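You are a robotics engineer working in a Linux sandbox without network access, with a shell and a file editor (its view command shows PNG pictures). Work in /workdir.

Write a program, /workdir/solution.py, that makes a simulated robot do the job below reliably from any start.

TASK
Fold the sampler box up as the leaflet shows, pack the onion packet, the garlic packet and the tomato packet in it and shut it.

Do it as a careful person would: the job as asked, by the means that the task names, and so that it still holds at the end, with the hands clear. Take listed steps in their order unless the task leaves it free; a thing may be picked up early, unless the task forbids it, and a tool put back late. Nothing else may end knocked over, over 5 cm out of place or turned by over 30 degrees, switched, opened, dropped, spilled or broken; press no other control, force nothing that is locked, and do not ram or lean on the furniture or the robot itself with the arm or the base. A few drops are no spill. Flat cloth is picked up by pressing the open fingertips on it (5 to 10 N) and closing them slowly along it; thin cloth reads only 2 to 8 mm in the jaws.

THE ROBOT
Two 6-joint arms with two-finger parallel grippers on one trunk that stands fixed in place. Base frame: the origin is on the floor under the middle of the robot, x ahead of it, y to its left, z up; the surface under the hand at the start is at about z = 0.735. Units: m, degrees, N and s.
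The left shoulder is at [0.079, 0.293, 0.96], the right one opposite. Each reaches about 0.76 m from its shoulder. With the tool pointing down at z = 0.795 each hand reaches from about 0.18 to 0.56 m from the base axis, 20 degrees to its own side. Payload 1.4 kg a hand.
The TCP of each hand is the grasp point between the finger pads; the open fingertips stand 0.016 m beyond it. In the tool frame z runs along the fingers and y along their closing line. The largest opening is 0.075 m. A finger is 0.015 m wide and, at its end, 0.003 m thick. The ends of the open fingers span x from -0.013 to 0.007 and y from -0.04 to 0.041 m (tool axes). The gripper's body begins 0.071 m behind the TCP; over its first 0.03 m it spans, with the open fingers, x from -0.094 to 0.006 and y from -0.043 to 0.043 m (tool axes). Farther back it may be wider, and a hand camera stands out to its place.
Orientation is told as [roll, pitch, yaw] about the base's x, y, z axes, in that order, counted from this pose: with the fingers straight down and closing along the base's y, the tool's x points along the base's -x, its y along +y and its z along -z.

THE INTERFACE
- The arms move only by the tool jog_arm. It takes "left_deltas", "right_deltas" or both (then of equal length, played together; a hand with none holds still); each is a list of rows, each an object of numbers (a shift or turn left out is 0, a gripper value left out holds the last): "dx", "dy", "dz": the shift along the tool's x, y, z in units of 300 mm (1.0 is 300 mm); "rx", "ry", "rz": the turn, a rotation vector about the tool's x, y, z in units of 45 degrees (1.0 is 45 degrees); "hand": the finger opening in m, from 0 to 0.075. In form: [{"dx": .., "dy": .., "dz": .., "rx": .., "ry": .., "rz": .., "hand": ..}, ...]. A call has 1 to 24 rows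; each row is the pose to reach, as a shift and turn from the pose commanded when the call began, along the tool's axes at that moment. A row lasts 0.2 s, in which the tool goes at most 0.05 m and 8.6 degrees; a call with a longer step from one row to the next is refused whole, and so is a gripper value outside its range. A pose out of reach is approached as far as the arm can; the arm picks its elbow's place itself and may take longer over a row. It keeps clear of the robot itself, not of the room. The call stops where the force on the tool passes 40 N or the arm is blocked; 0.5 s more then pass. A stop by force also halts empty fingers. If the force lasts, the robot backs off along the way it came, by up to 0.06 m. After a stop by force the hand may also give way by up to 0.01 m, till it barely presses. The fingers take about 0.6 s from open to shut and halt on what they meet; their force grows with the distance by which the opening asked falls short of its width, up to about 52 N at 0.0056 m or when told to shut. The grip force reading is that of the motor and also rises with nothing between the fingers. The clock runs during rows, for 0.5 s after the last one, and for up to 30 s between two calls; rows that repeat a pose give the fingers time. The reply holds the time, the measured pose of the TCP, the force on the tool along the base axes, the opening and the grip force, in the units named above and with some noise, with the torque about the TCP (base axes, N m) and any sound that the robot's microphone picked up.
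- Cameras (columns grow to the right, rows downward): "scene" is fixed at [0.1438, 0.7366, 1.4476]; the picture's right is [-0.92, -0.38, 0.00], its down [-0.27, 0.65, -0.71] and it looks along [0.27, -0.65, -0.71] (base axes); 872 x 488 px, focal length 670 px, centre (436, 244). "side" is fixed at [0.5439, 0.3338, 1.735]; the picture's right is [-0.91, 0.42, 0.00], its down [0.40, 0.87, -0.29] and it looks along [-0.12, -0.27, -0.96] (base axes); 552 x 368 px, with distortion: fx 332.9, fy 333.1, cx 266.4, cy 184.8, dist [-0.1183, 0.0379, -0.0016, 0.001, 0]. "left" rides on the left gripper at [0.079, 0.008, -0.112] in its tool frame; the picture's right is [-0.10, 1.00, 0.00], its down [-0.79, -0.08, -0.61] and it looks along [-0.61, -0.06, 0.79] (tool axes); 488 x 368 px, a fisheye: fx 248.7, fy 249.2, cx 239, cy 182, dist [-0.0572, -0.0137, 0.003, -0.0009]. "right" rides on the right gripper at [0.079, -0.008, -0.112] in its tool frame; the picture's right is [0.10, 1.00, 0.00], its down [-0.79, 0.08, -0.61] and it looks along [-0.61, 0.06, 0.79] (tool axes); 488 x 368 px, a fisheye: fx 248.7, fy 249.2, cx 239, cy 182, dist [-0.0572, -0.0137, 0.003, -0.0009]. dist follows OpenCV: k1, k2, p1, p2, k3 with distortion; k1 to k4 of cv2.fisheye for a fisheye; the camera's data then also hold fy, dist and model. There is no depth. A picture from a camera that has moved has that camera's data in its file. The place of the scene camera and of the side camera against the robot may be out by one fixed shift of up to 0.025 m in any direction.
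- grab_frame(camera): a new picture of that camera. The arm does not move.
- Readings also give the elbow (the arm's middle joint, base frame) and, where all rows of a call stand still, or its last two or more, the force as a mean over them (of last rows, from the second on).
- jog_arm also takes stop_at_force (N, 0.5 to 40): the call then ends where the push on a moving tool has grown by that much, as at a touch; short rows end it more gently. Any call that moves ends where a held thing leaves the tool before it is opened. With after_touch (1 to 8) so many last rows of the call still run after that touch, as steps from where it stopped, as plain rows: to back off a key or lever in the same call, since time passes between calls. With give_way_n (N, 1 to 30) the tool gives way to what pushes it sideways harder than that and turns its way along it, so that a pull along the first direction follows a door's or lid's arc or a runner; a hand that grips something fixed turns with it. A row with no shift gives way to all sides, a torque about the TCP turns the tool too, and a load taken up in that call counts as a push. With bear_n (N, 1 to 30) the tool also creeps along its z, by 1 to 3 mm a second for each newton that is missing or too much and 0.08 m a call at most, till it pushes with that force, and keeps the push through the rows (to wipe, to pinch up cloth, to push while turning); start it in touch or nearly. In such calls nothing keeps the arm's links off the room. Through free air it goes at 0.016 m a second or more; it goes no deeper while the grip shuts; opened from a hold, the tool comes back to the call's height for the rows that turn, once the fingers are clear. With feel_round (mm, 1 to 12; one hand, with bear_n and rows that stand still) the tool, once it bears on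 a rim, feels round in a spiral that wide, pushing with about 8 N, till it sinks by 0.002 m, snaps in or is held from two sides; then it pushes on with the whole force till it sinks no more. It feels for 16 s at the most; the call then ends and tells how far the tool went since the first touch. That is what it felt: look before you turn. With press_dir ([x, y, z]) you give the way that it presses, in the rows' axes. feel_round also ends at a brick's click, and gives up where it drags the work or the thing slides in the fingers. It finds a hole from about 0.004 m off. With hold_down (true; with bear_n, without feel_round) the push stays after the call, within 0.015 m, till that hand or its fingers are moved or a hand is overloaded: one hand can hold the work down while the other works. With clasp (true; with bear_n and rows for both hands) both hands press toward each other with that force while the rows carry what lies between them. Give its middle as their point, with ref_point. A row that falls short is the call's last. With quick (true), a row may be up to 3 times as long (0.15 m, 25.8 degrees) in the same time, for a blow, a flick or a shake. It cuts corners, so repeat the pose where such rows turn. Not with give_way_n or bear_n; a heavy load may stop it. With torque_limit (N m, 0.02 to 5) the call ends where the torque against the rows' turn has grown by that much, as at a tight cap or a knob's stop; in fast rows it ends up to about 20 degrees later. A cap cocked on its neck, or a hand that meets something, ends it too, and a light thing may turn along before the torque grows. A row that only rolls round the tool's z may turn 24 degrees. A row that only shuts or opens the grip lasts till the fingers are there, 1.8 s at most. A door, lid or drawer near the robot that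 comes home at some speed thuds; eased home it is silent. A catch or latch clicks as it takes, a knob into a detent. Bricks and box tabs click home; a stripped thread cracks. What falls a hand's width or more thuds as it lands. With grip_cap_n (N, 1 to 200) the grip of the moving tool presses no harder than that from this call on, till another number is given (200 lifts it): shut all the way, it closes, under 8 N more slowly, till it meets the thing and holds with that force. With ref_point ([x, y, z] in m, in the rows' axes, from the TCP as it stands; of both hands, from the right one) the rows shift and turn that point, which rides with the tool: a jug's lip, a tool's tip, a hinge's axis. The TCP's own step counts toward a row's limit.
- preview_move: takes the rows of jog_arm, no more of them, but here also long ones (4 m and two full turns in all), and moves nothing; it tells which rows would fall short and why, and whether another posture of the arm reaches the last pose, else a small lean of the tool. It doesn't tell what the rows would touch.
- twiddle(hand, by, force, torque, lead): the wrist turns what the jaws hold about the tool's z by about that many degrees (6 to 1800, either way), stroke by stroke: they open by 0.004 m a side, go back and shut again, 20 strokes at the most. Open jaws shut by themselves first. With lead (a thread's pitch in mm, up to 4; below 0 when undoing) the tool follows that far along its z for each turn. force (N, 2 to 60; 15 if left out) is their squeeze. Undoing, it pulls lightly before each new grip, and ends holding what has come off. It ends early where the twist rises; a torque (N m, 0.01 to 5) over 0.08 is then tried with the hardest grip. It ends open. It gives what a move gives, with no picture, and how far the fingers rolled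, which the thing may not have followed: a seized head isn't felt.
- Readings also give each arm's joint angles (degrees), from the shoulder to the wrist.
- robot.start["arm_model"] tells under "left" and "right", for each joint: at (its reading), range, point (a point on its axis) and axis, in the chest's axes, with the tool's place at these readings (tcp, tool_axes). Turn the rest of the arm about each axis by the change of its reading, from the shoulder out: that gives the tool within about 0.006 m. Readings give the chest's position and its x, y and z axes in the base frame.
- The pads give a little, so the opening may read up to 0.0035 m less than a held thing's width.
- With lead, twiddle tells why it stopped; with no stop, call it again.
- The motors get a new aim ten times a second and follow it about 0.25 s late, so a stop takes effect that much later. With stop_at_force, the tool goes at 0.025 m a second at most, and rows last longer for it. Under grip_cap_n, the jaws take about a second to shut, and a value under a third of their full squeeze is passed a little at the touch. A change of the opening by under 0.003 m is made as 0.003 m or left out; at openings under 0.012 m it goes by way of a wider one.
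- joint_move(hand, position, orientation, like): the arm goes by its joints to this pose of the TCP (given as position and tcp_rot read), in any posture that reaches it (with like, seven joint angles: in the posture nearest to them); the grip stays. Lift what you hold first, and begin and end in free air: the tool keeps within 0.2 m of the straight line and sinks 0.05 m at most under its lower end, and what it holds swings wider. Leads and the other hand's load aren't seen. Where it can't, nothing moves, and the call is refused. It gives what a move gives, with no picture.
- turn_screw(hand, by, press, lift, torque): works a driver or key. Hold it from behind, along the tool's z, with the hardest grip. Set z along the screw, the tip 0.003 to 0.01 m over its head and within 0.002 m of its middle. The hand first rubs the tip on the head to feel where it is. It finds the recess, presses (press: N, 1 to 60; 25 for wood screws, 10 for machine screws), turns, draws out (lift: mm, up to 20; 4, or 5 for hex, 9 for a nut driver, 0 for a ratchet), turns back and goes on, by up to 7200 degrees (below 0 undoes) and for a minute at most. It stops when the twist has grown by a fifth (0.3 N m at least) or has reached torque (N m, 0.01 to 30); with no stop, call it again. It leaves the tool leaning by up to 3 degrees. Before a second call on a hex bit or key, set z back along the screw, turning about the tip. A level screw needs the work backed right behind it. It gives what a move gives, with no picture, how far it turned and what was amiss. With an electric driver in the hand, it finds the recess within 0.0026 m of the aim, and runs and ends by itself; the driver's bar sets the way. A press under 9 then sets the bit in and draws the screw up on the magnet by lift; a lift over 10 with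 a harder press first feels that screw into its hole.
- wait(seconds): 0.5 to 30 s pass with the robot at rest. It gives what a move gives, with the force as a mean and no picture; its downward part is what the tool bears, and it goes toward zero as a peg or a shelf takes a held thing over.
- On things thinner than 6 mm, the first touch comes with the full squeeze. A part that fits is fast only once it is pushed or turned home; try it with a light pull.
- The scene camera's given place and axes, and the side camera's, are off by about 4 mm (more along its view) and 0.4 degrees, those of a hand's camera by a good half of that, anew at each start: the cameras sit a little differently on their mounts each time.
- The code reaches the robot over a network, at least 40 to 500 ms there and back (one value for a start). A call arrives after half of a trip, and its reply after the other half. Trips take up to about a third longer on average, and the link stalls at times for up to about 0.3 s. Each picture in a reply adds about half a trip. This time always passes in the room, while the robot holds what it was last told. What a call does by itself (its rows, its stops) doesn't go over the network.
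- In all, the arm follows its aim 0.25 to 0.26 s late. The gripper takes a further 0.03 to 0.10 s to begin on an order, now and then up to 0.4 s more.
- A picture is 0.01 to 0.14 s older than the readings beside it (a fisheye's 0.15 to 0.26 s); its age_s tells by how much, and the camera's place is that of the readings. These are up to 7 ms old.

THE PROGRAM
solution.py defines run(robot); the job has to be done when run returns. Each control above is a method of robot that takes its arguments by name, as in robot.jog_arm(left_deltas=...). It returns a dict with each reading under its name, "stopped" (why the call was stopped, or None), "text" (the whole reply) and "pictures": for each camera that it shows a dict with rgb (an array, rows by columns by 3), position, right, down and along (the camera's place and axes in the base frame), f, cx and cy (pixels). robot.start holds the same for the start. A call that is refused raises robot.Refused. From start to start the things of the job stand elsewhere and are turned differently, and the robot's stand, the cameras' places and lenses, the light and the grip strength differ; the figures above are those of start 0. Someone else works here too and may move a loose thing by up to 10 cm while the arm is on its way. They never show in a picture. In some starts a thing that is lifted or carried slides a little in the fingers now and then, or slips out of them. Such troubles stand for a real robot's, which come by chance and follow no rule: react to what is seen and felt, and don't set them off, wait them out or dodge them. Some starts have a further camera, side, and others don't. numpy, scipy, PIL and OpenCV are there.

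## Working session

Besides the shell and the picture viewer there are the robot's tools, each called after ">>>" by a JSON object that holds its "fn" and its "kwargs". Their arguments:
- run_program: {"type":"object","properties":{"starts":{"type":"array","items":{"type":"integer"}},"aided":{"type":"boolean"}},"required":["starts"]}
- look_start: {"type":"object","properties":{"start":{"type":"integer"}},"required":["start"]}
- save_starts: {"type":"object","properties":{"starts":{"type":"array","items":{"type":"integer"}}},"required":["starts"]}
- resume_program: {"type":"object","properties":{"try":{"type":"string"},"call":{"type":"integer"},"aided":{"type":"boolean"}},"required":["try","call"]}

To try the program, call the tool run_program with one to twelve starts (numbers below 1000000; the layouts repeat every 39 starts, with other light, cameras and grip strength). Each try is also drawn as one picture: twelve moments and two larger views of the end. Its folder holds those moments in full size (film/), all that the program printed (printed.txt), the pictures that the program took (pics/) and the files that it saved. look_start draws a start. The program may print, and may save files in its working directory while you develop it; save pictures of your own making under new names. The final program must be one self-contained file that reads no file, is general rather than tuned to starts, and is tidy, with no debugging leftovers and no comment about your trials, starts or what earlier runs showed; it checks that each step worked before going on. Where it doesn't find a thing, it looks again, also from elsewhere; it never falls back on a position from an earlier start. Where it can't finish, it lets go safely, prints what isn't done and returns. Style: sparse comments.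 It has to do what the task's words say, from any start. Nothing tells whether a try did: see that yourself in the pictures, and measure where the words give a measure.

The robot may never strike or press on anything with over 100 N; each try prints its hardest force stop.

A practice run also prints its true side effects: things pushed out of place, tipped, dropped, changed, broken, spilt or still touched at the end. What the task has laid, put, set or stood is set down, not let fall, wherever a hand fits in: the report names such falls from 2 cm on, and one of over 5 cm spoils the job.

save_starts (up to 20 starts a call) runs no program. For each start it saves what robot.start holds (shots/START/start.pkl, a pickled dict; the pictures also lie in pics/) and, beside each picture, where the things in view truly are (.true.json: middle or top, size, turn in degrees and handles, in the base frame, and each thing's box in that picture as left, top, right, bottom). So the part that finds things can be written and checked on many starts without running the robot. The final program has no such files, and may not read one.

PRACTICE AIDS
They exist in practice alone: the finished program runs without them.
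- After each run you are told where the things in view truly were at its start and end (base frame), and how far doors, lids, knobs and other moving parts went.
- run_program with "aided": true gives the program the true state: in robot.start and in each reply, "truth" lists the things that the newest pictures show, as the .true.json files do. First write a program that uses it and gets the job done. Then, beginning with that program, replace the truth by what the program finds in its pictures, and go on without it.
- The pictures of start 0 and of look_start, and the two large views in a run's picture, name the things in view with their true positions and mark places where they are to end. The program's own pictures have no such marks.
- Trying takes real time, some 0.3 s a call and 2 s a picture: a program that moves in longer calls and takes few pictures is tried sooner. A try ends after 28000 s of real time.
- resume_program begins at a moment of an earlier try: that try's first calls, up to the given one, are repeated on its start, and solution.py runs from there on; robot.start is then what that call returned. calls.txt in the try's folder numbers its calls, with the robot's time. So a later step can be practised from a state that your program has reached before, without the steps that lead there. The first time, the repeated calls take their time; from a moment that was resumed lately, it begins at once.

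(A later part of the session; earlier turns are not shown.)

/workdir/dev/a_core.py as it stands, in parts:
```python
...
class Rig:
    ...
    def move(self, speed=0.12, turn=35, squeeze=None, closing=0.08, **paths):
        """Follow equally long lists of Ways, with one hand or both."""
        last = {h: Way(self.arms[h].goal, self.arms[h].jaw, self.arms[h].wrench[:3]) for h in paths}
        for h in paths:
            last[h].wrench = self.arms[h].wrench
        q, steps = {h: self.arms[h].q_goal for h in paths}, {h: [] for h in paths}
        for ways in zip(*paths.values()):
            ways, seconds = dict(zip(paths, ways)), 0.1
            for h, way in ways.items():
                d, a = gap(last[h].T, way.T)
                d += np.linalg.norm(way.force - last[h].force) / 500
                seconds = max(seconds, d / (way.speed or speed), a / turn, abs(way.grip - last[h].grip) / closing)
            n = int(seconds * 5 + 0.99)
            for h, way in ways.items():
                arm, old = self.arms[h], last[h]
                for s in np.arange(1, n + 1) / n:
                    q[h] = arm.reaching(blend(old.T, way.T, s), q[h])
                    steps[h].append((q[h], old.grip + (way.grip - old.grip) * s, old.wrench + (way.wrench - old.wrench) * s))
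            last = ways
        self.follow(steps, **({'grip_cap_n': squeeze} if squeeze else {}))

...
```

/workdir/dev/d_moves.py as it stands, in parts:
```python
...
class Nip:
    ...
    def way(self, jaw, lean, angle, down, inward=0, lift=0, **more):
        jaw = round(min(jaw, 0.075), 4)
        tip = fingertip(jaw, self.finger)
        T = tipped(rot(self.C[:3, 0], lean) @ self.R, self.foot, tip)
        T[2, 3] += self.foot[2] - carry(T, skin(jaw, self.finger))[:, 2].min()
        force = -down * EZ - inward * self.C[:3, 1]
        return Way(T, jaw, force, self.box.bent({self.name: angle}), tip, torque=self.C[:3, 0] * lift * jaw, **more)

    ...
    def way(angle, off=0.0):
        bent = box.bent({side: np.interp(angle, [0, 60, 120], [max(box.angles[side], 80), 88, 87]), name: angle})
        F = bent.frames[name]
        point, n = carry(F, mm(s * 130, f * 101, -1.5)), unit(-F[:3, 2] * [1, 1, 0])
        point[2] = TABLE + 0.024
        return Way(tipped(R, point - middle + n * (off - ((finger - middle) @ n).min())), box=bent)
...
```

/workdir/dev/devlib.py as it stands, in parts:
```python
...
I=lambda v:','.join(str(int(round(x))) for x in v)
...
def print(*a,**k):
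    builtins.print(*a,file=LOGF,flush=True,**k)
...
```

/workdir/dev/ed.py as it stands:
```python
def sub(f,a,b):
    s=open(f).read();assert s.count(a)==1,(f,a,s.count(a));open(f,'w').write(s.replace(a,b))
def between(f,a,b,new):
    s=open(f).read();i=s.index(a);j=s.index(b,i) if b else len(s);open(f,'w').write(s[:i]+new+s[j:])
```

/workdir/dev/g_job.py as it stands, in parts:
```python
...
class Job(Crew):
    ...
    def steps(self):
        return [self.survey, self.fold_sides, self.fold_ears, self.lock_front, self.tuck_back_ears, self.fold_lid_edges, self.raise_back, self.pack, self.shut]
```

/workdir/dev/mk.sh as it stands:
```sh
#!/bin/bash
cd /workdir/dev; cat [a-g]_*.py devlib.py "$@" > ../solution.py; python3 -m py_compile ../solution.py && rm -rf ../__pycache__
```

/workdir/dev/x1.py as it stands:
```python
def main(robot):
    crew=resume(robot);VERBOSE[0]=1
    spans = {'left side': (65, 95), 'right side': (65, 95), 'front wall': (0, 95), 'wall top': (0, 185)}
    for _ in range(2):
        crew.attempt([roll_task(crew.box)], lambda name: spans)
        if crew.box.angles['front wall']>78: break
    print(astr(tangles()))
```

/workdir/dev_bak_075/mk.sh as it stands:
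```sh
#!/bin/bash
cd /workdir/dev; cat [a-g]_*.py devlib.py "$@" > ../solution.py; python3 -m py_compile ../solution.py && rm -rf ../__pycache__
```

```bash
cd /workdir/dev && cut -c1-200 ../runs/080_start22/log.txt
```

```text
mark r t 904.8
> inner wall left z 28,48,-83 x 96,-14,24 hold 55,40,6 err 22,2,0 t 913.7 cpu 0.6
   jaw 74.9/75.0 e 3,0,2 F -2,1,3 x 0 lag 7 
   jaw 55.6/55.0 e -6,4,-1 F -2,2,-3 x 0 lag 35 LF93 RF93 F90 T29 I67
   jaw 44.3/45.0 e -4,1,0 F -1,-3,10 x 2 lag 41 RS84 LF89 RF89 F88 I99
   jaw 34.9/35.0 e -5,5,2 F -1,3,12 x 2 lag 61 LS85 RS85 LF89 RF89 F89 T39 I104
   jaw 10.1/23.3 e -3,-8,0 F -1,-5,3 x 0 lag 9 LS88 RS88 LF90 RF90 F91 T55 I122
   jaw 8.5/10.0 e -3,-1,2 F -2,5,0 x 0 lag 5 LS88 RS88 LF90 RF90 F91 T58 I121
   jaw 8.5/10.0 e -4,-1,2 F -2,5,0 x 0 lag 5 LS88 RS88 LF90 RF90 F91 T58 I121
   jaw 8.5/10.0 e -4,-1,2 F -1,5,0 x 0 lag 5 LS88 RS88 LF90 RF90 F91 T58 I121
   jaw 8.5/10.0 e -3,0,5 F 7,-7,10 x 0 lag 8 LS88 RS88 LF90 RF90 F90 T60 I120
   jaw 8.5/10.0 e -3,-1,2 F 6,-5,29 x 0 lag 48 LS88 RS88 LF90 RF90 F90 T61 I119
   jaw 8.5/10.0 e -3,1,6 F 4,-1,0 x 0 lag 20 LS88 RS88 LF90 RF90 F90 T61 I119
   jaw 26.8/26.0 e -3,-1,1 F 1,-2,-1 x 0 lag 13 LS88?
  = LS85/82 RS80/81 F49/51 T44/34 | off: LF68/81 RF69/80 I60/72 | 474,168,-110 err 18,5,-1 tilt 0 cpu 6.7
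> inner wall left z 28,48,-83 x 96,-14,24 hold 55,40,6 err 21,2,-1 t 975.7 cpu 0.6
   jaw 74.9/75.0 e 0,-1,0 F -1,1,2 x 0 lag 7 
   jaw 54.9/55.0 e -6,4,-1 F -2,2,-3 x 0 lag 35 LF94 RF94 F90 T30 I66
   jaw 46.3/45.0 e -5,4,-2 F 0,1,8 x 1 lag 40 RS83 LF89 RF89 F88 T30 I98
   jaw 35.1/35.0 e -5,7,1 F -3,6,10 x 1 lag 58 RS84 LF89 RF89 F89 I105
   jaw 14.9/23.3 e -4,-6,-3 F -1,-5,2 x 0 lag 9 LS88 RS88 LF90 RF90 F90 T50 I120
   jaw 8.3/10.0 e -5,0,-1 F -1,5,-2 x 0 lag 7 LS88 RS88 LF90 RF90 F91 T58 I122
   jaw 8.3/10.0 e -5,-1,-1 F -2,5,-1 x 0 lag 7 LS88 RS88 LF90 RF90 F91 T58 I122
   jaw 8.3/10.0 e -5,-1,-1 F -1,5,-1 x 0 lag 7 LS88 RS88 LF90 RF90 F91 T58 I121
   jaw 8.5/10.0 e -4,0,5 F 8,-8,9 x 0 lag 9 LS88 RS88 LF90 RF90 F90 T60 I120
   jaw 8.5/10.0 e -4,-1,3 F 6,-4,29 x 0 lag 49 LS88 RS88 LF90 RF90 F90 T60 I119
   jaw 8.5/10.0 e -5,1,5 F 5,-1,0 x 0 lag 23 LS88 RS88 LF90 RF90 F90 T60 I119
   jaw 25.9/26.0 e -3,0,-1 F 0,0,-3 x 0 lag 14 LS88?
  = LS85/82 RS81/81 F49/51 T45/34 | off: LF68/81 RF69/80 I60/72 | 478,171,-112 err 18,5,0 tilt 0 cpu 6.7
LS82 RS81 LB68 RB68 LF81 RF80 F51 T34 I72
```

```bash
cd /workdir/dev && cat > t37.py <<'E'
import pickle,sys,numpy as np
from scipy.spatial.transform import Rotation as R
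s,LOG,C=pickle.load(open('/workdir/runs/'+sys.argv[1]+'/log.pkl','rb'))[:3];h=sys.argv[4]
off=np.array([float(x) for x in sys.argv[5].split(',')]+[0])/1e3;TT={};I=lambda v:','.join(str(int(round(x))) for x in v)
for e in LOG:
    r=e['r'];TT.update({t['name']:t for t in r.get('truth',[])});b=TT.get('sampler box')
    if float(sys.argv[2])<=r['t']<=float(sys.argv[3]):
        Rb=R.from_euler('z',b['yaw'],degrees=True).as_matrix();T=e['arms'][h]['tool'];loc=lambda p:(T[:3,3]+T[:3,:3]@np.array(p)/1e3-off-[*b['centre'][:2],.735])@Rb*1e3
        print(r['t'],'tip',I(loc([0,0,16])),'heel',I(loc([-83,0,-82])),'z',I(T[:3,2]@Rb*100),'F',I(np.array(r[h+'_force'])@Rb),'M',I(np.array(r[h+'_wrist_torque'])@Rb*100),'g',r[h+'_grip_force'],'T',TT['sampler box wall top']['now'],b['tilt'])
E
python3 t37.py 080_start22 938 953 left 18,5; python3 t37.py 078_start7 851 860 left 10,-6
```

```text
938.8 tip 43,-64,18 heel -62,-65,92 z 26,0,-97 F -1,5,-1 M -23,-3,-14 g 27.1 T 58.4 0
939.8 tip 43,-64,18 heel -62,-65,92 z 26,0,-97 F -2,5,-1 M -24,0,-13 g 26.4 T 58.4 0
941.4 tip 43,-65,20 heel -74,-65,73 z 43,-2,-90 F 7,-7,10 M 28,278,48 g 26.7 T 59.9 0
943.6 tip 43,-69,15 heel -74,-68,68 z 43,-3,-90 F 6,-5,28 M 39,493,61 g 26.6 T 60.7 0
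945.2 tip 43,-69,15 heel -74,-68,68 z 43,-3,-90 F 6,-5,28 M 36,487,53 g 26.9 T 60.9 0
947.1 tip 43,-66,20 heel -74,-65,74 z 43,-2,-90 F 4,-1,0 M 23,218,40 g 26.4 T 60.9 0
949.6 tip 48,-65,72 heel -74,-67,114 z 51,1,-86 F 1,-2,-1 M 2,7,-1 g 0.0 T 34.4 0
951.8 tip 49,-66,105 heel -73,-68,146 z 52,1,-86 F 1,-1,-3 M 3,11,-1 g 0.0 T 34.4 0
851.7 tip 35,-67,18 heel -47,-65,117 z -1,0,-100 F -2,3,-1 M -15,-3,5 g 11.7 T 59.3 0
854.4 tip 39,-67,27 heel -79,-64,77 z 45,-3,-89 F 12,-5,13 M 27,319,3 g 11.1 T 67.8 0
856.9 tip 41,-67,24 heel -78,-64,71 z 47,-3,-88 F 7,-3,30 M 22,439,-12 g 11.1 T 80.0 0
858.6 tip 41,-67,24 heel -78,-64,71 z 47,-3,-88 F 7,-2,30 M 18,429,-14 g 11.8 T 80.8 0
```

View /workdir/runs/080_start22/film.png

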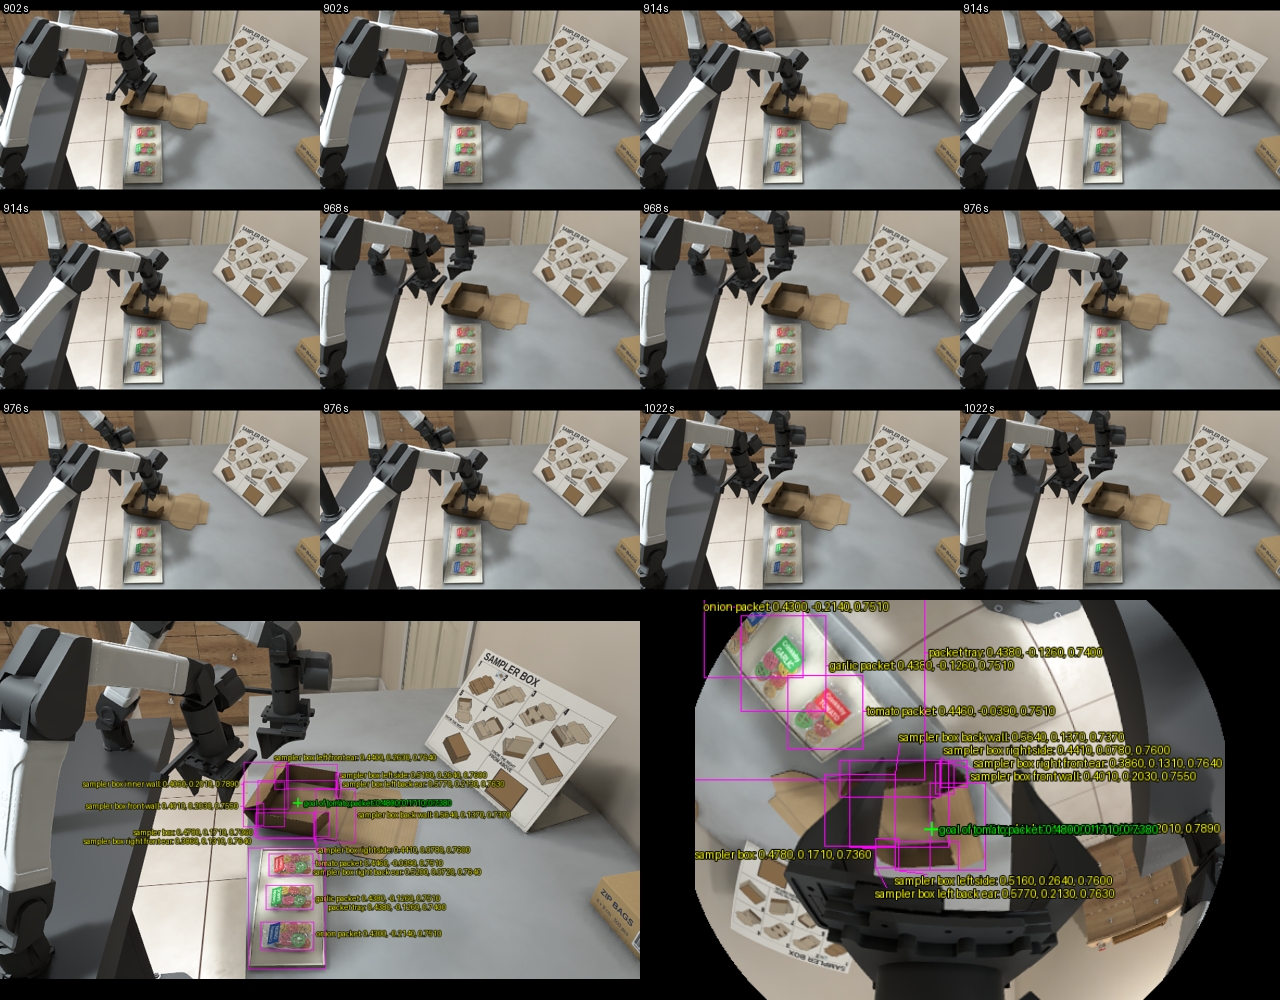

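```bash
cd /workdir/dev && cat > t38.py <<'E'
import pickle,sys,glob,numpy as np
for d in sorted(sum([glob.glob('/workdir/runs/%s_start*'%r) for r in sys.argv[1:]],[])):
    try: s,LOG,C=pickle.load(open(d+'/log.pkl','rb'))[:3]
    except Exception: continue
    TT={};o=[];n=0
    for e in LOG:
        r=e['r'];TT.update({t['name']:t for t in r.get('truth',[])})
        if 'sampler box inner wall' not in TT: continue
        F,T,I=(TT['sampler box '+k]['now'] for k in ('front wall','wall top','inner wall'))
        ck='click' in r['text'] and 'heard' in r['text']
        if F>80 and T+I>160:
            h=min(('left','right'),key=lambda h:abs(r[h+'_opening']-.01)+(r[h+'_opening']<.002))
            o.append('%.1f/%.0f'%(r[h+'_opening']*1e3,r[h+'_grip_force'])+'*'*ck);n+=1
            if ck or n>13: break
    if o: print(d.split('/')[-1],*o)
E
python3 t38.py 074 075 078 080
```

```text
074_start14 17.9/20 9.9/18 8.4/52 8.4/52 9.1/10*
074_start2 19.1/26 17.8/25 8.3/60 8.3/60 9.2/12*
074_start26 18.4/24 18.0/26 8.6/38 8.6/38 8.6/38 8.6/38 8.6/39 29.5/0 29.5/0 74.5/0 74.5/0 74.9/0 74.9/0 74.9/0*
074_start28 18.2/22 13.4/21 8.4/53 8.4/53 9.2/10*
074_start4 18.7/18 8.8/27 8.5/58 8.4/58 9.0/15 9.0/15 9.0/15 30.4/0 30.4/0 74.6/0 74.6/0 74.6/0 74.6/0 74.6/0*
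075_start18 17.8/27 17.4/25 9.0/16 9.0/16 8.5/40 8.5/40 8.5/40 29.5/0
075_start19 19.8/24 19.4/27 8.7/54 8.4/54 9.1/10*
075_start22 19.3/8 13.0/17 8.8/27 8.6/26 8.5/25 8.5/26 8.5/26 8.6/26 18.2/9 10.4/8 8.5/38 8.5/38 8.3/38 8.3/38
075_start28 18.0/21 10.6/21 8.4/53 8.4/53 9.2/9*
075_start37 18.6/25 18.4/24 8.4/57 8.4/56 9.2/11*
075_start39 13.8/22 8.8/26 8.4/52 8.4/52 9.3/10*
075_start7 34.2/2 11.7/5 9.3/10 8.6/31 8.6/31 8.6/31 8.6/31 8.6/31 8.6/31 8.6/32 10.2/4 8.5/33 8.5/34 8.5/33
078_start7 10.9/9 8.6/19 8.5/25 8.5/25 8.2/52 8.2/51 8.8/12 9.3/11 9.3/11*
080_start22 10.1/12 8.5/26 8.5/26 8.5/26 8.5/27 8.5/26 8.5/27 8.5/27 8.5/27 8.5/26 14.9/3 8.3/38 8.3/38 8.3/38
```

```bash
cd /workdir/dev && python3 - <<'E'
from ed import *
sub('a_core.py',"""                    steps[h].append((q[h], old.grip + (way.grip - old.grip) * s, old.wrench + (way.wrench - old.wrench) * s))
""","""                    grip = old.grip + (way.grip - old.grip) * s
                    grip = grip if grip > 0.016 else way.grip  # small steps near shut get lost
                    steps[h].append((q[h], grip, old.wrench + (way.wrench - old.wrench) * s))
""")
E
./mk.sh x1.py st.py
```

```text
(no output)
```

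>>> {"fn": "resume_program", "kwargs": {"try": "075_start22", "call": 600, "aided": true}}

```text
start 22: the program ran to its end; ended at 1036 s after 82 calls; force stops 0; side effects: none; picture: runs/081_start22/film.png
truly, at the start (base frame, m): sampler box middle [0.524, 0.219, 0.736], turned -37.0 degrees; onion packet middle [0.43, -0.214, 0.751], turned 82.0 degrees; sampler box inside top [0.525, 0.221, 0.738], turned -37.0 degrees; garlic packet middle [0.438, -0.126, 0.751], turned 85.0 degrees; tomato packet middle [0.446, -0.039, 0.751], turned 88.0 degrees; sampler box left front ear middle [0.371, 0.215, 0.736], turned to -0.0 degrees (shut 90.0, open 0.0); sampler box left side middle [0.428, 0.291, 0.736], turned to 0.0 degrees (shut 90.0, open 0.0); sampler box wall top middle [0.453, 0.123, 0.736], turned to -0.0 degrees (shut 90.0, open 0.0); sampler box front wall middle [0.469, 0.145, 0.736], turned to -0.0 degrees (shut 90.0, open 0.0); sampler box inner wall middle [0.437, 0.102, 0.736], turned to 0.0 degrees (shut 90.0, open 0.0); sampler box left back ear middle [0.483, 0.365, 0.736], turned to 0.0 degrees (shut 90.0, open 0.0); sampler box back wall middle [0.58, 0.294, 0.736], turned to -0.0 degrees (shut 90.0, open 0.0); sampler box right front ear middle [0.564, 0.072, 0.736], turned to -0.0 degrees (shut 90.0, open 0.0); sampler box right side middle [0.621, 0.148, 0.736], turned to 0.0 degrees (shut 90.0, open 0.0); sampler box left lid wing middle [0.545, 0.432, 0.736], turned to 0.0 degrees (shut 90.0, open 0.0); sampler box lid middle [0.632, 0.364, 0.736], turned to -0.0 degrees (shut 90.0, open 0.0)
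truly, at the end (base frame, m): sampler box middle [0.476, 0.173, 0.736], turned -113.0 degrees; onion packet middle [0.43, -0.214, 0.751], turned 82.0 degrees; sampler box inside top [0.478, 0.173, 0.738], turned -113.0 degrees; garlic packet middle [0.438, -0.126, 0.751], turned 85.0 degrees; tomato packet middle [0.446, -0.039, 0.751], turned 88.0 degrees; sampler box inner wall middle [0.405, 0.204, 0.789], turned to 71.8 degrees (shut 90.0, open 0.0); sampler box wall top middle [0.385, 0.212, 0.777], turned to 34.2 degrees (shut 90.0, open 0.0); sampler box front wall middle [0.399, 0.207, 0.755], turned to 51.1 degrees (shut 90.0, open 0.0); sampler box right front ear middle [0.383, 0.135, 0.764], turned to 79.9 degrees (shut 90.0, open 0.0); sampler box left front ear middle [0.44, 0.266, 0.764], turned to 81.3 degrees (shut 90.0, open 0.0); sampler box right side middle [0.437, 0.081, 0.76], turned to 80.6 degrees (shut 90.0, open 0.0); sampler box left side middle [0.516, 0.265, 0.76], turned to 82.5 degrees (shut 90.0, open 0.0); sampler box right back ear middle [0.516, 0.074, 0.764], turned to 67.9 degrees (shut 90.0, open 0.0); sampler box left back ear middle [0.575, 0.213, 0.763], turned to 68.0 degrees (shut 90.0, open 0.0); sampler box back wall middle [0.561, 0.137, 0.737], turned to 0.1 degrees (shut 90.0, open 0.0); packet tray middle [0.438, -0.126, 0.74], turned -5.0 degrees
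truly, parts that move: sampler box left front ear turns from 90 (shut) to 0 (open) degrees: -0 at the start, -0 to 93.8 on the way, 81.3 at the end; sampler box left side turns from 90 (shut) to 0 (open) degrees: 0 at the start, 0 to 88 on the way, 82.5 at the end; sampler box wall top turns from 90 (shut) to 0 (open) degrees: -0 at the start, -0 to 60.5 on the way, 34.2 at the end; sampler box front wall turns from 90 (shut) to 0 (open) degrees: -0 at the start, -0 to 90.7 on the way, 51.1 at the end; sampler box inner wall turns from 90 (shut) to 0 (open) degrees: 0 at the start, 0 to 122.1 on the way, 71.8 at the end; sampler box left back ear turns from 90 (shut) to 0 (open) degrees: 0 at the start, 0 to 68.1 on the way, 68 at the end; sampler box back wall turns from 90 (shut) to 0 (open) degrees: -0 at the start, -0 to 0.2 on the way, 0.1 at the end; sampler box right front ear turns from 90 (shut) to 0 (open) degrees: -0 at the start, -0 to 93.8 on the way, 79.9 at the end
```

```bash
cd /workdir/dev && cut -c1-200 ../runs/081_start22/log.txt; python3 t38.py 081
```

```text
mark r t 904.8
> inner wall left z 28,48,-83 x 96,-14,24 hold 55,40,6 err 21,2,0 t 913.8 cpu 0.6
   jaw 74.9/75.0 e 3,0,2 F -1,0,3 x 0 lag 7 
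   jaw 55.6/55.0 e -6,4,0 F -1,2,-2 x 0 lag 34 LS80 LF94 RF94 F91 T29 I67
   jaw 44.3/45.0 e -4,1,0 F -2,-3,10 x 2 lag 42 RS84 LF89 RF89 F88 I99
   jaw 35.8/35.0 e -5,5,1 F -1,4,11 x 2 lag 60 LS85 RS85 LF89 RF89 F89 T38 I104
   jaw 10.6/23.3 e -3,-7,-1 F -1,-5,2 x 0 lag 7 LS88 RS88 LF90 RF90 F91 T54 I122
   jaw 8.3/10.0 e -4,0,1 F -2,6,0 x 0 lag 5 LS88 RS88 LF90 RF90 F91 T58 I122
   jaw 8.3/10.0 e -4,-1,1 F -2,6,-1 x 0 lag 5 LS88 RS88 LF90 RF90 F91 T58 I121
   jaw 8.3/10.0 e -4,-1,1 F -2,6,0 x 0 lag 5 LS88 RS88 LF90 RF90 F91 T58 I121
   jaw 8.3/10.0 e -3,0,5 F 7,-7,8 x 0 lag 7 LS88 RS88 LF90 RF90 F90 T60 I120
   jaw 8.5/10.0 e -3,-1,3 F 7,-6,29 x 0 lag 47 LS88 RS88 LF90 RF90 F90 T60 I119
   jaw 8.5/10.0 e -3,1,5 F 5,0,1 x 0 lag 21 LS88 RS88 LF90 RF90 F90 T60 I119
   jaw 25.9/26.0 e -3,0,-2 F 1,-1,-3 x 0 lag 15 LS88?
  = LS85/82 RS80/81 F49/51 T44/34 | off: LF68/81 RF69/80 I60/72 | 474,169,-110 err 18,4,0 tilt 0 cpu 6.5
> inner wall left z 28,48,-83 x 96,-14,24 hold 55,40,6 err 20,1,0 t 975.9 cpu 0.6
   jaw 74.9/75.0 e 2,1,1 F -2,0,2 x 0 lag 8 
   jaw 54.9/55.0 e -5,4,-1 F -1,1,-3 x 0 lag 36 LF94 RF94 F90 T29 I67
   jaw 45.4/45.0 e -3,5,1 F -1,0,8 x 1 lag 42 RS83 LF89 RF89 F88 T29 I97
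   jaw 34.9/35.0 e -2,-6,-8 F 1,-1,1 x -2 lag 28 LS87 RS87 LF90 RF90 F89 T52 I113 LEFT
   jaw 9.0/23.3 e -2,-9,-7 F 0,-5,1 x 0 lag 5 LS88 RS88 LF90 RF90 F91 T59 I120
   jaw 8.5/10.0 e -4,-1,-5 F 0,6,-2 x 0 lag 9 LS88 RS88 LF90 RF90 F91 T59 I121
   jaw 8.5/10.0 e -4,0,-4 F 0,6,-2 x 0 lag 9 LS88 RS88 LF90 RF90 F91 T59 I121
   jaw 8.5/10.0 e -4,0,-4 F -1,6,-2 x 0 lag 9 LS88 RS88 LF90 RF90 F91 T59 I121
   jaw 8.5/10.0 e -5,0,5 F 8,-9,9 x 0 lag 10 LS88 RS88 LF90 RF90 F90 T60 I120
   jaw 8.5/10.0 e -5,-1,3 F 7,-5,28 x 0 lag 45 LS88 RS88 LF90 RF90 F90 T60 I119
   jaw 8.5/10.0 e -6,1,5 F 6,-3,0 x 0 lag 28 LS88 RS88 LF90 RF90 F90 T60 I119
   jaw 26.1/26.0 e -3,-2,-1 F 0,-1,-3 x 0 lag 14 LS88?
! None LS88? RS81 LB68 RB68 LF81 RF80 F51 T34 I72 t 1018.6
  = LS85/82 RS81/81 F50/51 T45/34 | off: LF68/81 RF69/80 I57/72 | 476,173,-113 err 18,6,-1 tilt 0 cpu 7.0
LS82 RS81 LB68 RB68 LF81 RF80 F51 T34 I72
081_start22 10.6/9 8.3/38 8.3/38 8.3/37 8.3/38 8.3/38 8.3/38 8.5/38 8.5/38 8.5/38 34.9/2 34.9/2 11.3/7 9.0/12
```

```bash
cd /workdir/dev; ls; wc -l [a-g]_*.py devlib.py; cat mk.sh; ls ../runs | tail -20
```

```text
__pycache__
a_core.py
b_box.py
c_reach.py
c_table.py
conv.py
d1.txt
d2.txt
d_moves.py
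devlib.py
dry.py
e_plan.py
ed.py
ev.py
ev2.py
ev3.py
ev4.py
ev5.py
f_crew.py
g_job.py
last.sh
lay.py
lays.pkl
lays.py
lg.sh
m0.py
mk.sh
mont.py
mt.py
off.py
off2.py
old
p1.py
pk.py
s11_a.py
s11_back.py
s11_bears.py
s11_click.py
s11_ears.py
s11_flap.py
s11_inner.py
s11_lift.py
s11_pack.py
s11_roll.py
s11_sides.py
s11_survey.py
s11_wings.py
s4_sides.py
s4_survey.py
sm.py
st.py
sv.pkl
sv.py
t10.py
t11.py
t12.py
t13.py
t14.py
t15.py
t16.py
t17.py
t18.py
t19.py
t20.py
t21.py
t22.py
t23.py
t24.py
t25.py
t26.py
t27.py
t28.py
t29.py
t30.py
t31.py
t32.py
t33.py
t34.py
t35.py
t36.py
t37.py
t38.py
t5.py
t7.py
t8.py
t9.py
thaw.py
tl.py
tv.py
x1.py
x3.py
x4.py
x5.py
x6.py
x7.py
x8.py
x9.py
x_roll.py
   430 a_core.py
   320 b_box.py
   105 c_reach.py
   109 c_table.py
   317 d_moves.py
   284 e_plan.py
   353 f_crew.py
   162 g_job.py
   112 devlib.py
  2192 total
#!/bin/bash
cd /workdir/dev; cat [a-g]_*.py devlib.py "$@" > ../solution.py; python3 -m py_compile ../solution.py && rm -rf ../__pycache__
074_start28
074_start4
075_start18
075_start19
075_start21
075_start22
075_start23
075_start27
075_start28
075_start3
075_start37
075_start39
075_start7
075_start9
076_start22
077_start22
078_start7
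079_start22
080_start22
081_start22
```

```bash
cd /workdir/dev; cat a_core.py
```

```text
"""Fold the sampler box, pack the three packets in it and shut it."""
import contextlib
import copy
import heapq
import itertools
from functools import lru_cache

import numpy as np
import cv2
from scipy.ndimage import map_coordinates
from scipy.spatial.transform import Rotation as Rot

TABLE = 0.735
HANDS = ('left', 'right')
DOWN = np.diag([-1.0, 1.0, -1.0])
JOINTS = [0, 1, 3, 4, 5, 6]
EX, EY, EZ = np.eye(3)
STIFFNESS = np.array([80.0, 80, 80, 10, 10, 10])
LAG = np.radians([[-0.27, -1.05, -1.1, -0.75, -0.65, -0.6], [0.27, 1.05, 0.7, 0.7, 0.65, 0.65]])
TIP = np.array([0, 0, 0.016])
SQUARE = np.array([(1, 1, 0), (1, -1, 0), (-1, -1, 0), (-1, 1, 0)])


class Trouble(Exception):
    pass


# ---------------------------------------------------------------- geometry

def unit(v):
    v = np.asarray(v, float)
    return v / (np.linalg.norm(v, axis=-1, keepdims=True) + 1e-12)


def skew(v):
    return np.array([[0, -v[2], v[1]], [v[2], 0, -v[0]], [-v[1], v[0], 0.0]])


def turned(axis, radians):
    k, a = skew(axis), np.asarray(radians)[..., None, None]
    return np.eye(3) + np.sin(a) * k + (1 - np.cos(a)) * (k @ k)


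def expm(w):
    a = np.sqrt(w[0] ** 2 + w[1] ** 2 + w[2] ** 2) + 1e-15
    return turned(w / a, a)


def logm(R):
    v = np.array([R[2, 1] - R[1, 2], R[0, 2] - R[2, 0], R[1, 0] - R[0, 1]]) / 2
    s, c = np.linalg.norm(v), (np.trace(R) - 1) / 2
    if c < -0.99:
        return Rot.from_matrix(R).as_rotvec()
    return v if s < 1e-9 else v * np.arctan2(s, c) / s


def rot(axis, degrees):
    return turned(unit(axis), np.radians(degrees))


def pose(R=np.eye(3), p=(0, 0, 0)):
    T = np.zeros(np.broadcast_shapes(R.shape[:-2], np.shape(p)[:-1]) + (4, 4))
    T[..., :3, :3], T[..., :3, 3], T[..., 3, 3] = R, p, 1
    return T


def planar(place):
    """The transforms for places (x, y, yaw) on the table."""
    x, y, yaw = np.moveaxis(np.asarray(place, float), -1, 0)
    return pose(turned(EZ, np.radians(yaw)), np.stack([x, y, 0 * x], -1))


def inv(T):
    return pose(T[:3, :3].T, -T[:3, :3].T @ T[:3, 3])


def carry(T, P):
    """Points P[n, 3], or one point, as they lie under the transforms T[..., 4, 4]."""
    return P @ np.swapaxes(T[..., :3, :3], -1, -2) + (T[..., None, :3, 3] if np.ndim(P) > 1 else T[..., :3, 3])


def about(point, axis, degrees):
    R = rot(axis, degrees)
    return pose(R, point - R @ point)


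def shifted(T, d):
    return pose(T[..., :3, :3], T[..., :3, 3] + d)


def blend(A, B, s):
    return pose(expm(s * logm(B[:3, :3] @ A[:3, :3].T)) @ A[:3, :3], A[:3, 3] + s * (B[:3, 3] - A[:3, 3]))


def gap(A, B):
    return np.linalg.norm(A[:3, 3] - B[:3, 3]), np.degrees(np.linalg.norm(logm(A[:3, :3].T @ B[:3, :3])))


def wrap(degrees):
    return (degrees + 180) % 360 - 180


def mm(*v):
    return np.array(v, float) / 1000


def axes(along, side):
    """Tool axes with the fingers pointing along `along` and tool x as near to `side` as may be."""
    z = unit(along)
    x = unit(np.asarray(side, float) - z * np.dot(side, z))
    return np.column_stack([x, np.cross(z, x), z])


# ---------------------------------------------------------------- arms

class Way:
    """A point of a path: tool pose, opening, the force to exert at the tool's point `at`, the box as it will be.
    `order` is the opening to ask for where the jaws are to squeeze; `aid` tells the other hand's part (see Holds)."""

    def __init__(self, T, jaw=0.0, force=(0, 0, 0), box=None, at=TIP, speed=None, torque=0, order=None, aid=None):
        self.T, self.jaw, self.force, self.box, self.at, self.speed = T, jaw, np.array(force, float), box, at, speed
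        self.torque, self.order, self.aid = np.zeros(3) + torque, order, aid
        self.wrench = np.r_[force, np.cross(T[:3, :3] @ at, force) + torque]

    @property
    def grip(self):
        return self.jaw if self.order is None else self.order

    def but(self, **changes):
        return Way(**{**{k: v for k, v in vars(self).items() if k != 'wrench'}, **changes})

    def moved(self, G):
        return self.but(T=G @ self.T, force=G[:3, :3] @ self.force, torque=G[:3, :3] @ self.torque)

    def free(self, shift=(0, 0, 0)):
        return Way(shifted(self.T, shift), self.jaw, box=self.box, order=self.order)

    def back(self, distance):
        return self.free(distance * unit(EZ - self.T[:3, 2]))


class Arm:
    """Kinematics of one arm, its commanded pose and what is known of its errors."""

    def __init__(self, name, start):
        model, chest = start['arm_model'][name], np.array(start['chest position'])
        self.name = name
        self.at = np.radians(model['at'])[JOINTS]
        self.limits = np.radians(model['range'])[JOINTS]
        self.points = np.array(model['point'])[JOINTS] + chest
        self.axes = unit(np.array(model['axis'])[JOINTS])
        self.home = pose(Rot.from_matrix(np.array(model['tool_axes']).T).as_matrix(), np.array(model['tcp']) + chest)
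        self.offset, self.seat = np.zeros(6), np.eye(4)
        self.lag = LAG.copy()
        self.read(start)
        self.let_go()

    def read(self, reply):
        n = self.name
        self.seen = pose(Rot.from_euler('xyz', reply[n + '_tcp_rot'], degrees=True).as_matrix() @ DOWN, reply[n + '_position'])
        coarse = np.radians(reply[n + '_joint angles'])[JOINTS]
        self.q = (coarse + self.ik(self.seen, coarse)[0]) / 2
        self.opening = reply[n + '_opening']
        self.force = np.array(reply.get(n + '_mean force', reply[n + '_force']))

    def fk(self, q, jacobian=False):
        R, t, A, P = np.broadcast_to(np.eye(3), q.shape[:-1] + (3, 3)), 0, [], []
        for axis, point, turn in zip(self.axes, self.points, np.moveaxis(q - self.at, -1, 0)):
            A.append(R @ axis)
            P.append(R @ point + t)
            R = R @ turned(axis, turn)
            t = P[-1] - R @ point
        T = pose(R, t) @ self.home
        if not jacobian:
            return T
        A, D = np.stack(A, -1), T[..., :3, 3:] - np.stack(P, -1)
        return T, np.concatenate([np.cross(A, D, axis=-2), A], -2)

    def ik(self, T, q):
        for _ in range(40):
            now, J = self.fk(q, True)
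            e = np.r_[T[:3, 3] - now[:3, 3], logm(T[:3, :3] @ now[:3, :3].T)]
            if np.abs(e).max() < 2e-5:
                return q, True
            step = np.linalg.solve(J.T @ J + 1e-5 * np.eye(6), J.T @ e)
            q = q + step * min(1, 0.4 / np.abs(step).max())
        return q, False

    def joints_for(self, T, q):
        q, ok = self.ik(T, q + self.offset)
        return q - self.offset, ok

    def reaching(self, T, q):
        """Joint angles within their limits that put the tool at a pose or close by."""
        q, ok = self.joints_for(T, q)
        within = np.clip(q, self.limits[:, 0] + 0.02, self.limits[:, 1] - 0.02)
        if not ok or np.abs(within - q).max() > 0.12:
            raise Trouble('the %s arm cannot reach %s' % (self.name, np.round(T[:3, 3], 3)))
        return within

    @property
    def tool(self):
        return self.fk(self.q + self.offset)

    @property
    def goal(self):
        return self.fk(self.q_goal + self.offset)

    def lead(self, way):
        return np.where(way > 0, self.lag[1], -self.lag[0]) * way

    def learn(self):
        """At rest in free air, each joint's error shows how it lags here in the direction it last went."""
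        self.lag = np.clip(self.lag + (np.outer([-1, 1], self.way) > 0.9) * (self.q_goal - self.q), LAG - 0.02, LAG + 0.02)

    def row(self, T):
        D = inv(self.cmd) @ T
        return dict(zip(('dx', 'dy', 'dz', 'rx', 'ry', 'rz'), np.r_[D[:3, 3] / 0.3, logm(D[:3, :3]) * 4 / np.pi].tolist()))

    def let_go(self):
        """After a call that was cut short, the command of either arm is about where it stands."""
        self.cmd, self.q_cmd, self.q_goal, self.synced = self.seen, self.q, self.q, False
        self.way, self.wrench, self.jaw = np.zeros(6), np.zeros(6), self.opening

    def bearable(self, q, wrench):
        """How far the joints yield to a load, and the share of it at which the arm does not yet count as blocked."""
        J = self.fk(q, True)[1]
        yielding = (J * wrench[..., None]).sum(-2) / STIFFNESS
        share = 1 / np.maximum(1, np.linalg.norm((J[..., :3, :] * yielding[..., None, :]).sum(-1), axis=-1) / 0.095)
        return yielding * share[..., None], share

    def sag(self, q, wrench):
        return self.bearable(q, wrench)[0] if wrench.any() else 0


class Rig:
    """Moves both arms along paths, leading each joint by the lag that its friction causes."""

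    def __init__(self, robot):
        self.robot = robot
        self.arms = {h: Arm(h, robot.start) for h in HANDS}
        self.cameras = [c for c in ('scene', 'side') if c in robot.start['pictures']]
        self.places, self.clicks = {}, 0

    def take(self, reply):
        self.reply = reply
        self.clicks += sum(line.count('click') for line in reply['text'].splitlines() if 'heard' in line)
        for arm in self.arms.values():
            arm.read(reply)
        return reply

    def jump(self, hand, T):
        """An absolute move, after which the commanded pose is known again."""
        arm = self.arms[hand]
        q, _ = arm.joints_for(T, arm.q)
        cmd = arm.fk(q)
        angles = Rot.from_matrix(cmd[:3, :3] @ DOWN).as_euler('xyz', degrees=True)
        try:
            self.take(self.robot.joint_move(hand=hand, position=cmd[:3, 3].tolist(), orientation=angles.tolist()))
        except self.robot.Refused as refusal:
            raise Trouble(str(refusal))
        arm.cmd, arm.q_cmd, arm.q_goal, arm.wrench, arm.synced = cmd, q, q, np.zeros(6), True
        arm.way = np.clip((q - arm.q) / arm.lag[1], -1, 1)

    def send(self, rows, **options):
        """rows: for each hand a list of (joint command, opening)."""
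        count = max(len(r) for r in rows.values())
        rows = {h: r + [r[-1]] * (count - len(r)) for h, r in rows.items()}
        last = {h: (self.arms[h].q_cmd, self.arms[h].cmd) for h in rows}
        steps = {h: [] for h in rows}
        for i in range(count):
            gaps = [gap(last[h][1], self.arms[h].fk(rows[h][i][0])) for h in rows]
            n = int(max(max(d / 0.045, a / 7.8) for d, a in gaps)) + 1
            for h in rows:
                q0, (q1, jaw) = last[h][0], rows[h][i]
                for k in range(1, n + 1):
                    q = q0 + (q1 - q0) * k / n
                    steps[h].append((q, self.arms[h].fk(q), jaw))
                last[h] = steps[h][-1][:2]
        for i in range(0, len(steps[next(iter(rows))]), 24):
            call = {}
            for h in rows:
                arm, call[h + '_deltas'] = self.arms[h], []
                for q, T, jaw in steps[h][i:i + 24]:
                    row = arm.row(T)
                    if abs(jaw - arm.jaw) > 1e-6:
                        row['hand'] = arm.jaw = float(np.clip(jaw, 0, 0.075))
                    call[h + '_deltas'].append(row)
                arm.q_cmd, arm.cmd = q, T
            reply = self.take(self.robot.jog_arm(**call, **options))
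            amiss = reply['stopped'] or next((line for line in reply['text'].splitlines() if 'out of reach' in line), None)
            if amiss:
                for arm in self.arms.values():
                    arm.let_go()
                raise Trouble(amiss)

    def move(self, speed=0.12, turn=35, squeeze=None, closing=0.08, **paths):
        """Follow equally long lists of Ways, with one hand or both."""
        last = {h: Way(self.arms[h].goal, self.arms[h].jaw, self.arms[h].wrench[:3]) for h in paths}
        for h in paths:
            last[h].wrench = self.arms[h].wrench
        q, steps = {h: self.arms[h].q_goal for h in paths}, {h: [] for h in paths}
        for ways in zip(*paths.values()):
            ways, seconds = dict(zip(paths, ways)), 0.1
            for h, way in ways.items():
                d, a = gap(last[h].T, way.T)
                d += np.linalg.norm(way.force - last[h].force) / 500
                seconds = max(seconds, d / (way.speed or speed), a / turn, abs(way.grip - last[h].grip) / closing)
            n = int(seconds * 5 + 0.99)
            for h, way in ways.items():
                arm, old = self.arms[h], last[h]
                for s in np.arange(1, n + 1) / n:
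                    q[h] = arm.reaching(blend(old.T, way.T, s), q[h])
                    grip = old.grip + (way.grip - old.grip) * s
                    grip = grip if grip > 0.016 else way.grip  # small steps near shut get lost
                    steps[h].append((q[h], grip, old.wrench + (way.wrench - old.wrench) * s))
            last = ways
        self.follow(steps, **({'grip_cap_n': squeeze} if squeeze else {}))

    def allowed(self, **paths):
        """Whether the robot would go through these Ways without falling short."""
        call = {}
        for h, ways in paths.items():
            arm, q, call[h + '_deltas'] = self.arms[h], self.arms[h].q_goal, []
            for way in ways[:24]:
                q, _ = arm.joints_for(way.T, q)
                call[h + '_deltas'].append(arm.row(arm.fk(q + arm.sag(q, 1.15 * way.wrench))))
        return 'would fall short' not in self.robot.preview_move(**call)['text']

    def follow(self, steps, **options):
        """steps: for each hand a list of (joint angles, opening, wrench to exert)."""
        rows = {}
        for h in steps:
            arm, rows[h] = self.arms[h], []
            for q, jaw, wrench in steps[h]:
                arm.way = np.clip(arm.way + (q - arm.q_goal) / np.radians(0.12), -1, 1)
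                rows[h].append((q + arm.lead(arm.way) + arm.sag(q, wrench), jaw))
                arm.q_goal, arm.wrench = q, wrench
            rows[h].append(rows[h][-1])
        self.send(rows, **options)

    def grip(self, hand, opening, **options):
        self.send({hand: [(self.arms[hand].q_cmd, opening)] * 2}, **options)

    def rest(self, seconds):
        self.take(self.robot.wait(seconds=seconds))

    def picture(self, camera):
        cam = Camera(self.robot.grab_frame(camera=camera)['pictures'][camera], self.arms.get(camera))
        cam.T = self.places.get(camera, cam.T)
        cam.links = np.vstack([limb(arm, arm.tool, 0)[1][:7] for arm in self.arms.values() if arm is not cam.arm])
        return cam


# ---------------------------------------------------------------- cameras

class Camera:
    def __init__(self, shot, arm=None):
        self.rgb, self.arm = shot['rgb'], arm
        self.lens = {k: shot.get(k) for k in ('f', 'fy', 'cx', 'cy', 'dist', 'model')}
        R = Rot.from_matrix(np.column_stack([shot['right'], shot['down'], shot['along']])).as_matrix()
        self.T = pose(R, shot['position'])
        if arm is not None:
            self.mount = arm.seat @ inv(arm.seen) @ self.T
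            self.q, self.T = arm.q, arm.tool @ self.mount
        self.filtered, self.links = None, []

    def pivot(self):
        return self.T[:3, 3] if self.arm is None else (self.T @ inv(self.mount))[:3, 3]

    def inside(self, u):
        height, width = self.rgb.shape[:2]
        ok = (u[..., 0] > 4) & (u[..., 0] < width - 5) & (u[..., 1] > 4) & (u[..., 1] < height - 5)
        if self.lens['model'] == 'fisheye':
            ok &= np.hypot(u[..., 0] - self.lens['cx'], u[..., 1] - self.lens['cy']) < 0.93 * self.lens['f']
        return ok

    def layers(self):
        """Log pictures of red over blue and of brightness, and where the robot is not in the way. Also finds the table's tint."""
        if self.filtered is None:
            self.logs = logs = np.log(cv2.GaussianBlur(self.rgb.astype(np.float32), (0, 0), 0.7) + 4)
            warm, light = logs[..., 0] - logs[..., 2], logs.mean(-1)
            u = self.project(np.mgrid[0.3:0.75:0.01, -0.35:0.6:0.01, TABLE:TABLE + 0.5].reshape(3, -1).T)
            col, row = u[self.inside(u)].astype(int).T
            if len(col) < 50:
                row, col = np.mgrid[50:300:10, 100:400:10].reshape(2, -1)
            level = np.percentile(light[row, col], 75)
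            lit, dark = light[row, col] > level - 0.65, light < level - 0.95
            self.neutral = np.percentile(warm[row, col][lit], 15) + 0.02
            self.grey = np.median(logs[row, col][lit & (warm[row, col] < self.neutral + 0.1)], 0)
            black = np.uint8(dark & (cv2.GaussianBlur(warm, (0, 0), 1) < self.neutral + 0.25))
            plain = 1 - np.float32(cv2.dilate(cv2.erode(black, None), None, iterations=4) * dark)
            for *centre, radius in self.links:
                depth = (centre - self.T[:3, 3]) @ self.T[:3, 2]
                if depth > 0.1:
                    cv2.circle(plain, tuple(map(int, self.project(centre))), int(1.1 * self.lens['f'] * radius / depth), 0, -1)
            self.filtered = warm, light, plain
        return self.filtered

    def sample(self, P, layer):
        """Where a grid of points is in plain view, and what a layer has there."""
        u = self.project(P).astype(np.float32)
        plain, values = (cv2.remap(picture, u[..., 0], u[..., 1], cv2.INTER_LINEAR) for picture in (self.layers()[2], layer))
        return self.inside(u) & (plain > 0.5), values

    def inks(self):
        """How red, green and blue each pixel is; grey and card count as none of them."""
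        self.layers()
        red, green, blue = np.moveaxis(self.logs - self.grey, -1, 0)
        hue = (red - green) - 0.7 * np.maximum(green - blue, 0)
        return np.clip(np.dstack([hue - 0.14, np.minimum(-hue - 0.14, green - blue), np.minimum(blue - red, blue - green) - 0.1]) / 0.12, 0, 1)

    def project(self, P):
        x, y, z = np.moveaxis((np.asarray(P) - self.T[:3, 3]) @ self.T[:3, :3], -1, 0)
        lens = self.lens
        if lens['model'] == 'fisheye':
            r = np.hypot(x, y) + 1e-12
            t, k = np.minimum(np.arctan2(r, z), 1.5), lens['dist']
            t2 = t * t
            g = t * (1 + t2 * (k[0] + t2 * (k[1] + t2 * (k[2] + t2 * k[3])))) / r
            u, v = x * g, y * g
        else:
            z = np.maximum(z, 0.01)
            u, v = np.clip(x / z, -1.5, 1.5), np.clip(y / z, -1.5, 1.5)
            if lens['dist'] is not None:
                k1, k2, p1, p2, k3 = lens['dist']
                r2 = u * u + v * v
                g = 1 + r2 * (k1 + r2 * (k2 + r2 * k3))
                u, v = u * g + 2 * p1 * u * v + p2 * (r2 + 2 * u * u), v * g + p1 * (r2 + 2 * v * v) + 2 * p2 * u * v
        return np.stack([lens['f'] * u + lens['cx'], (lens['fy'] or lens['f']) * v + lens['cy']], -1)
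```

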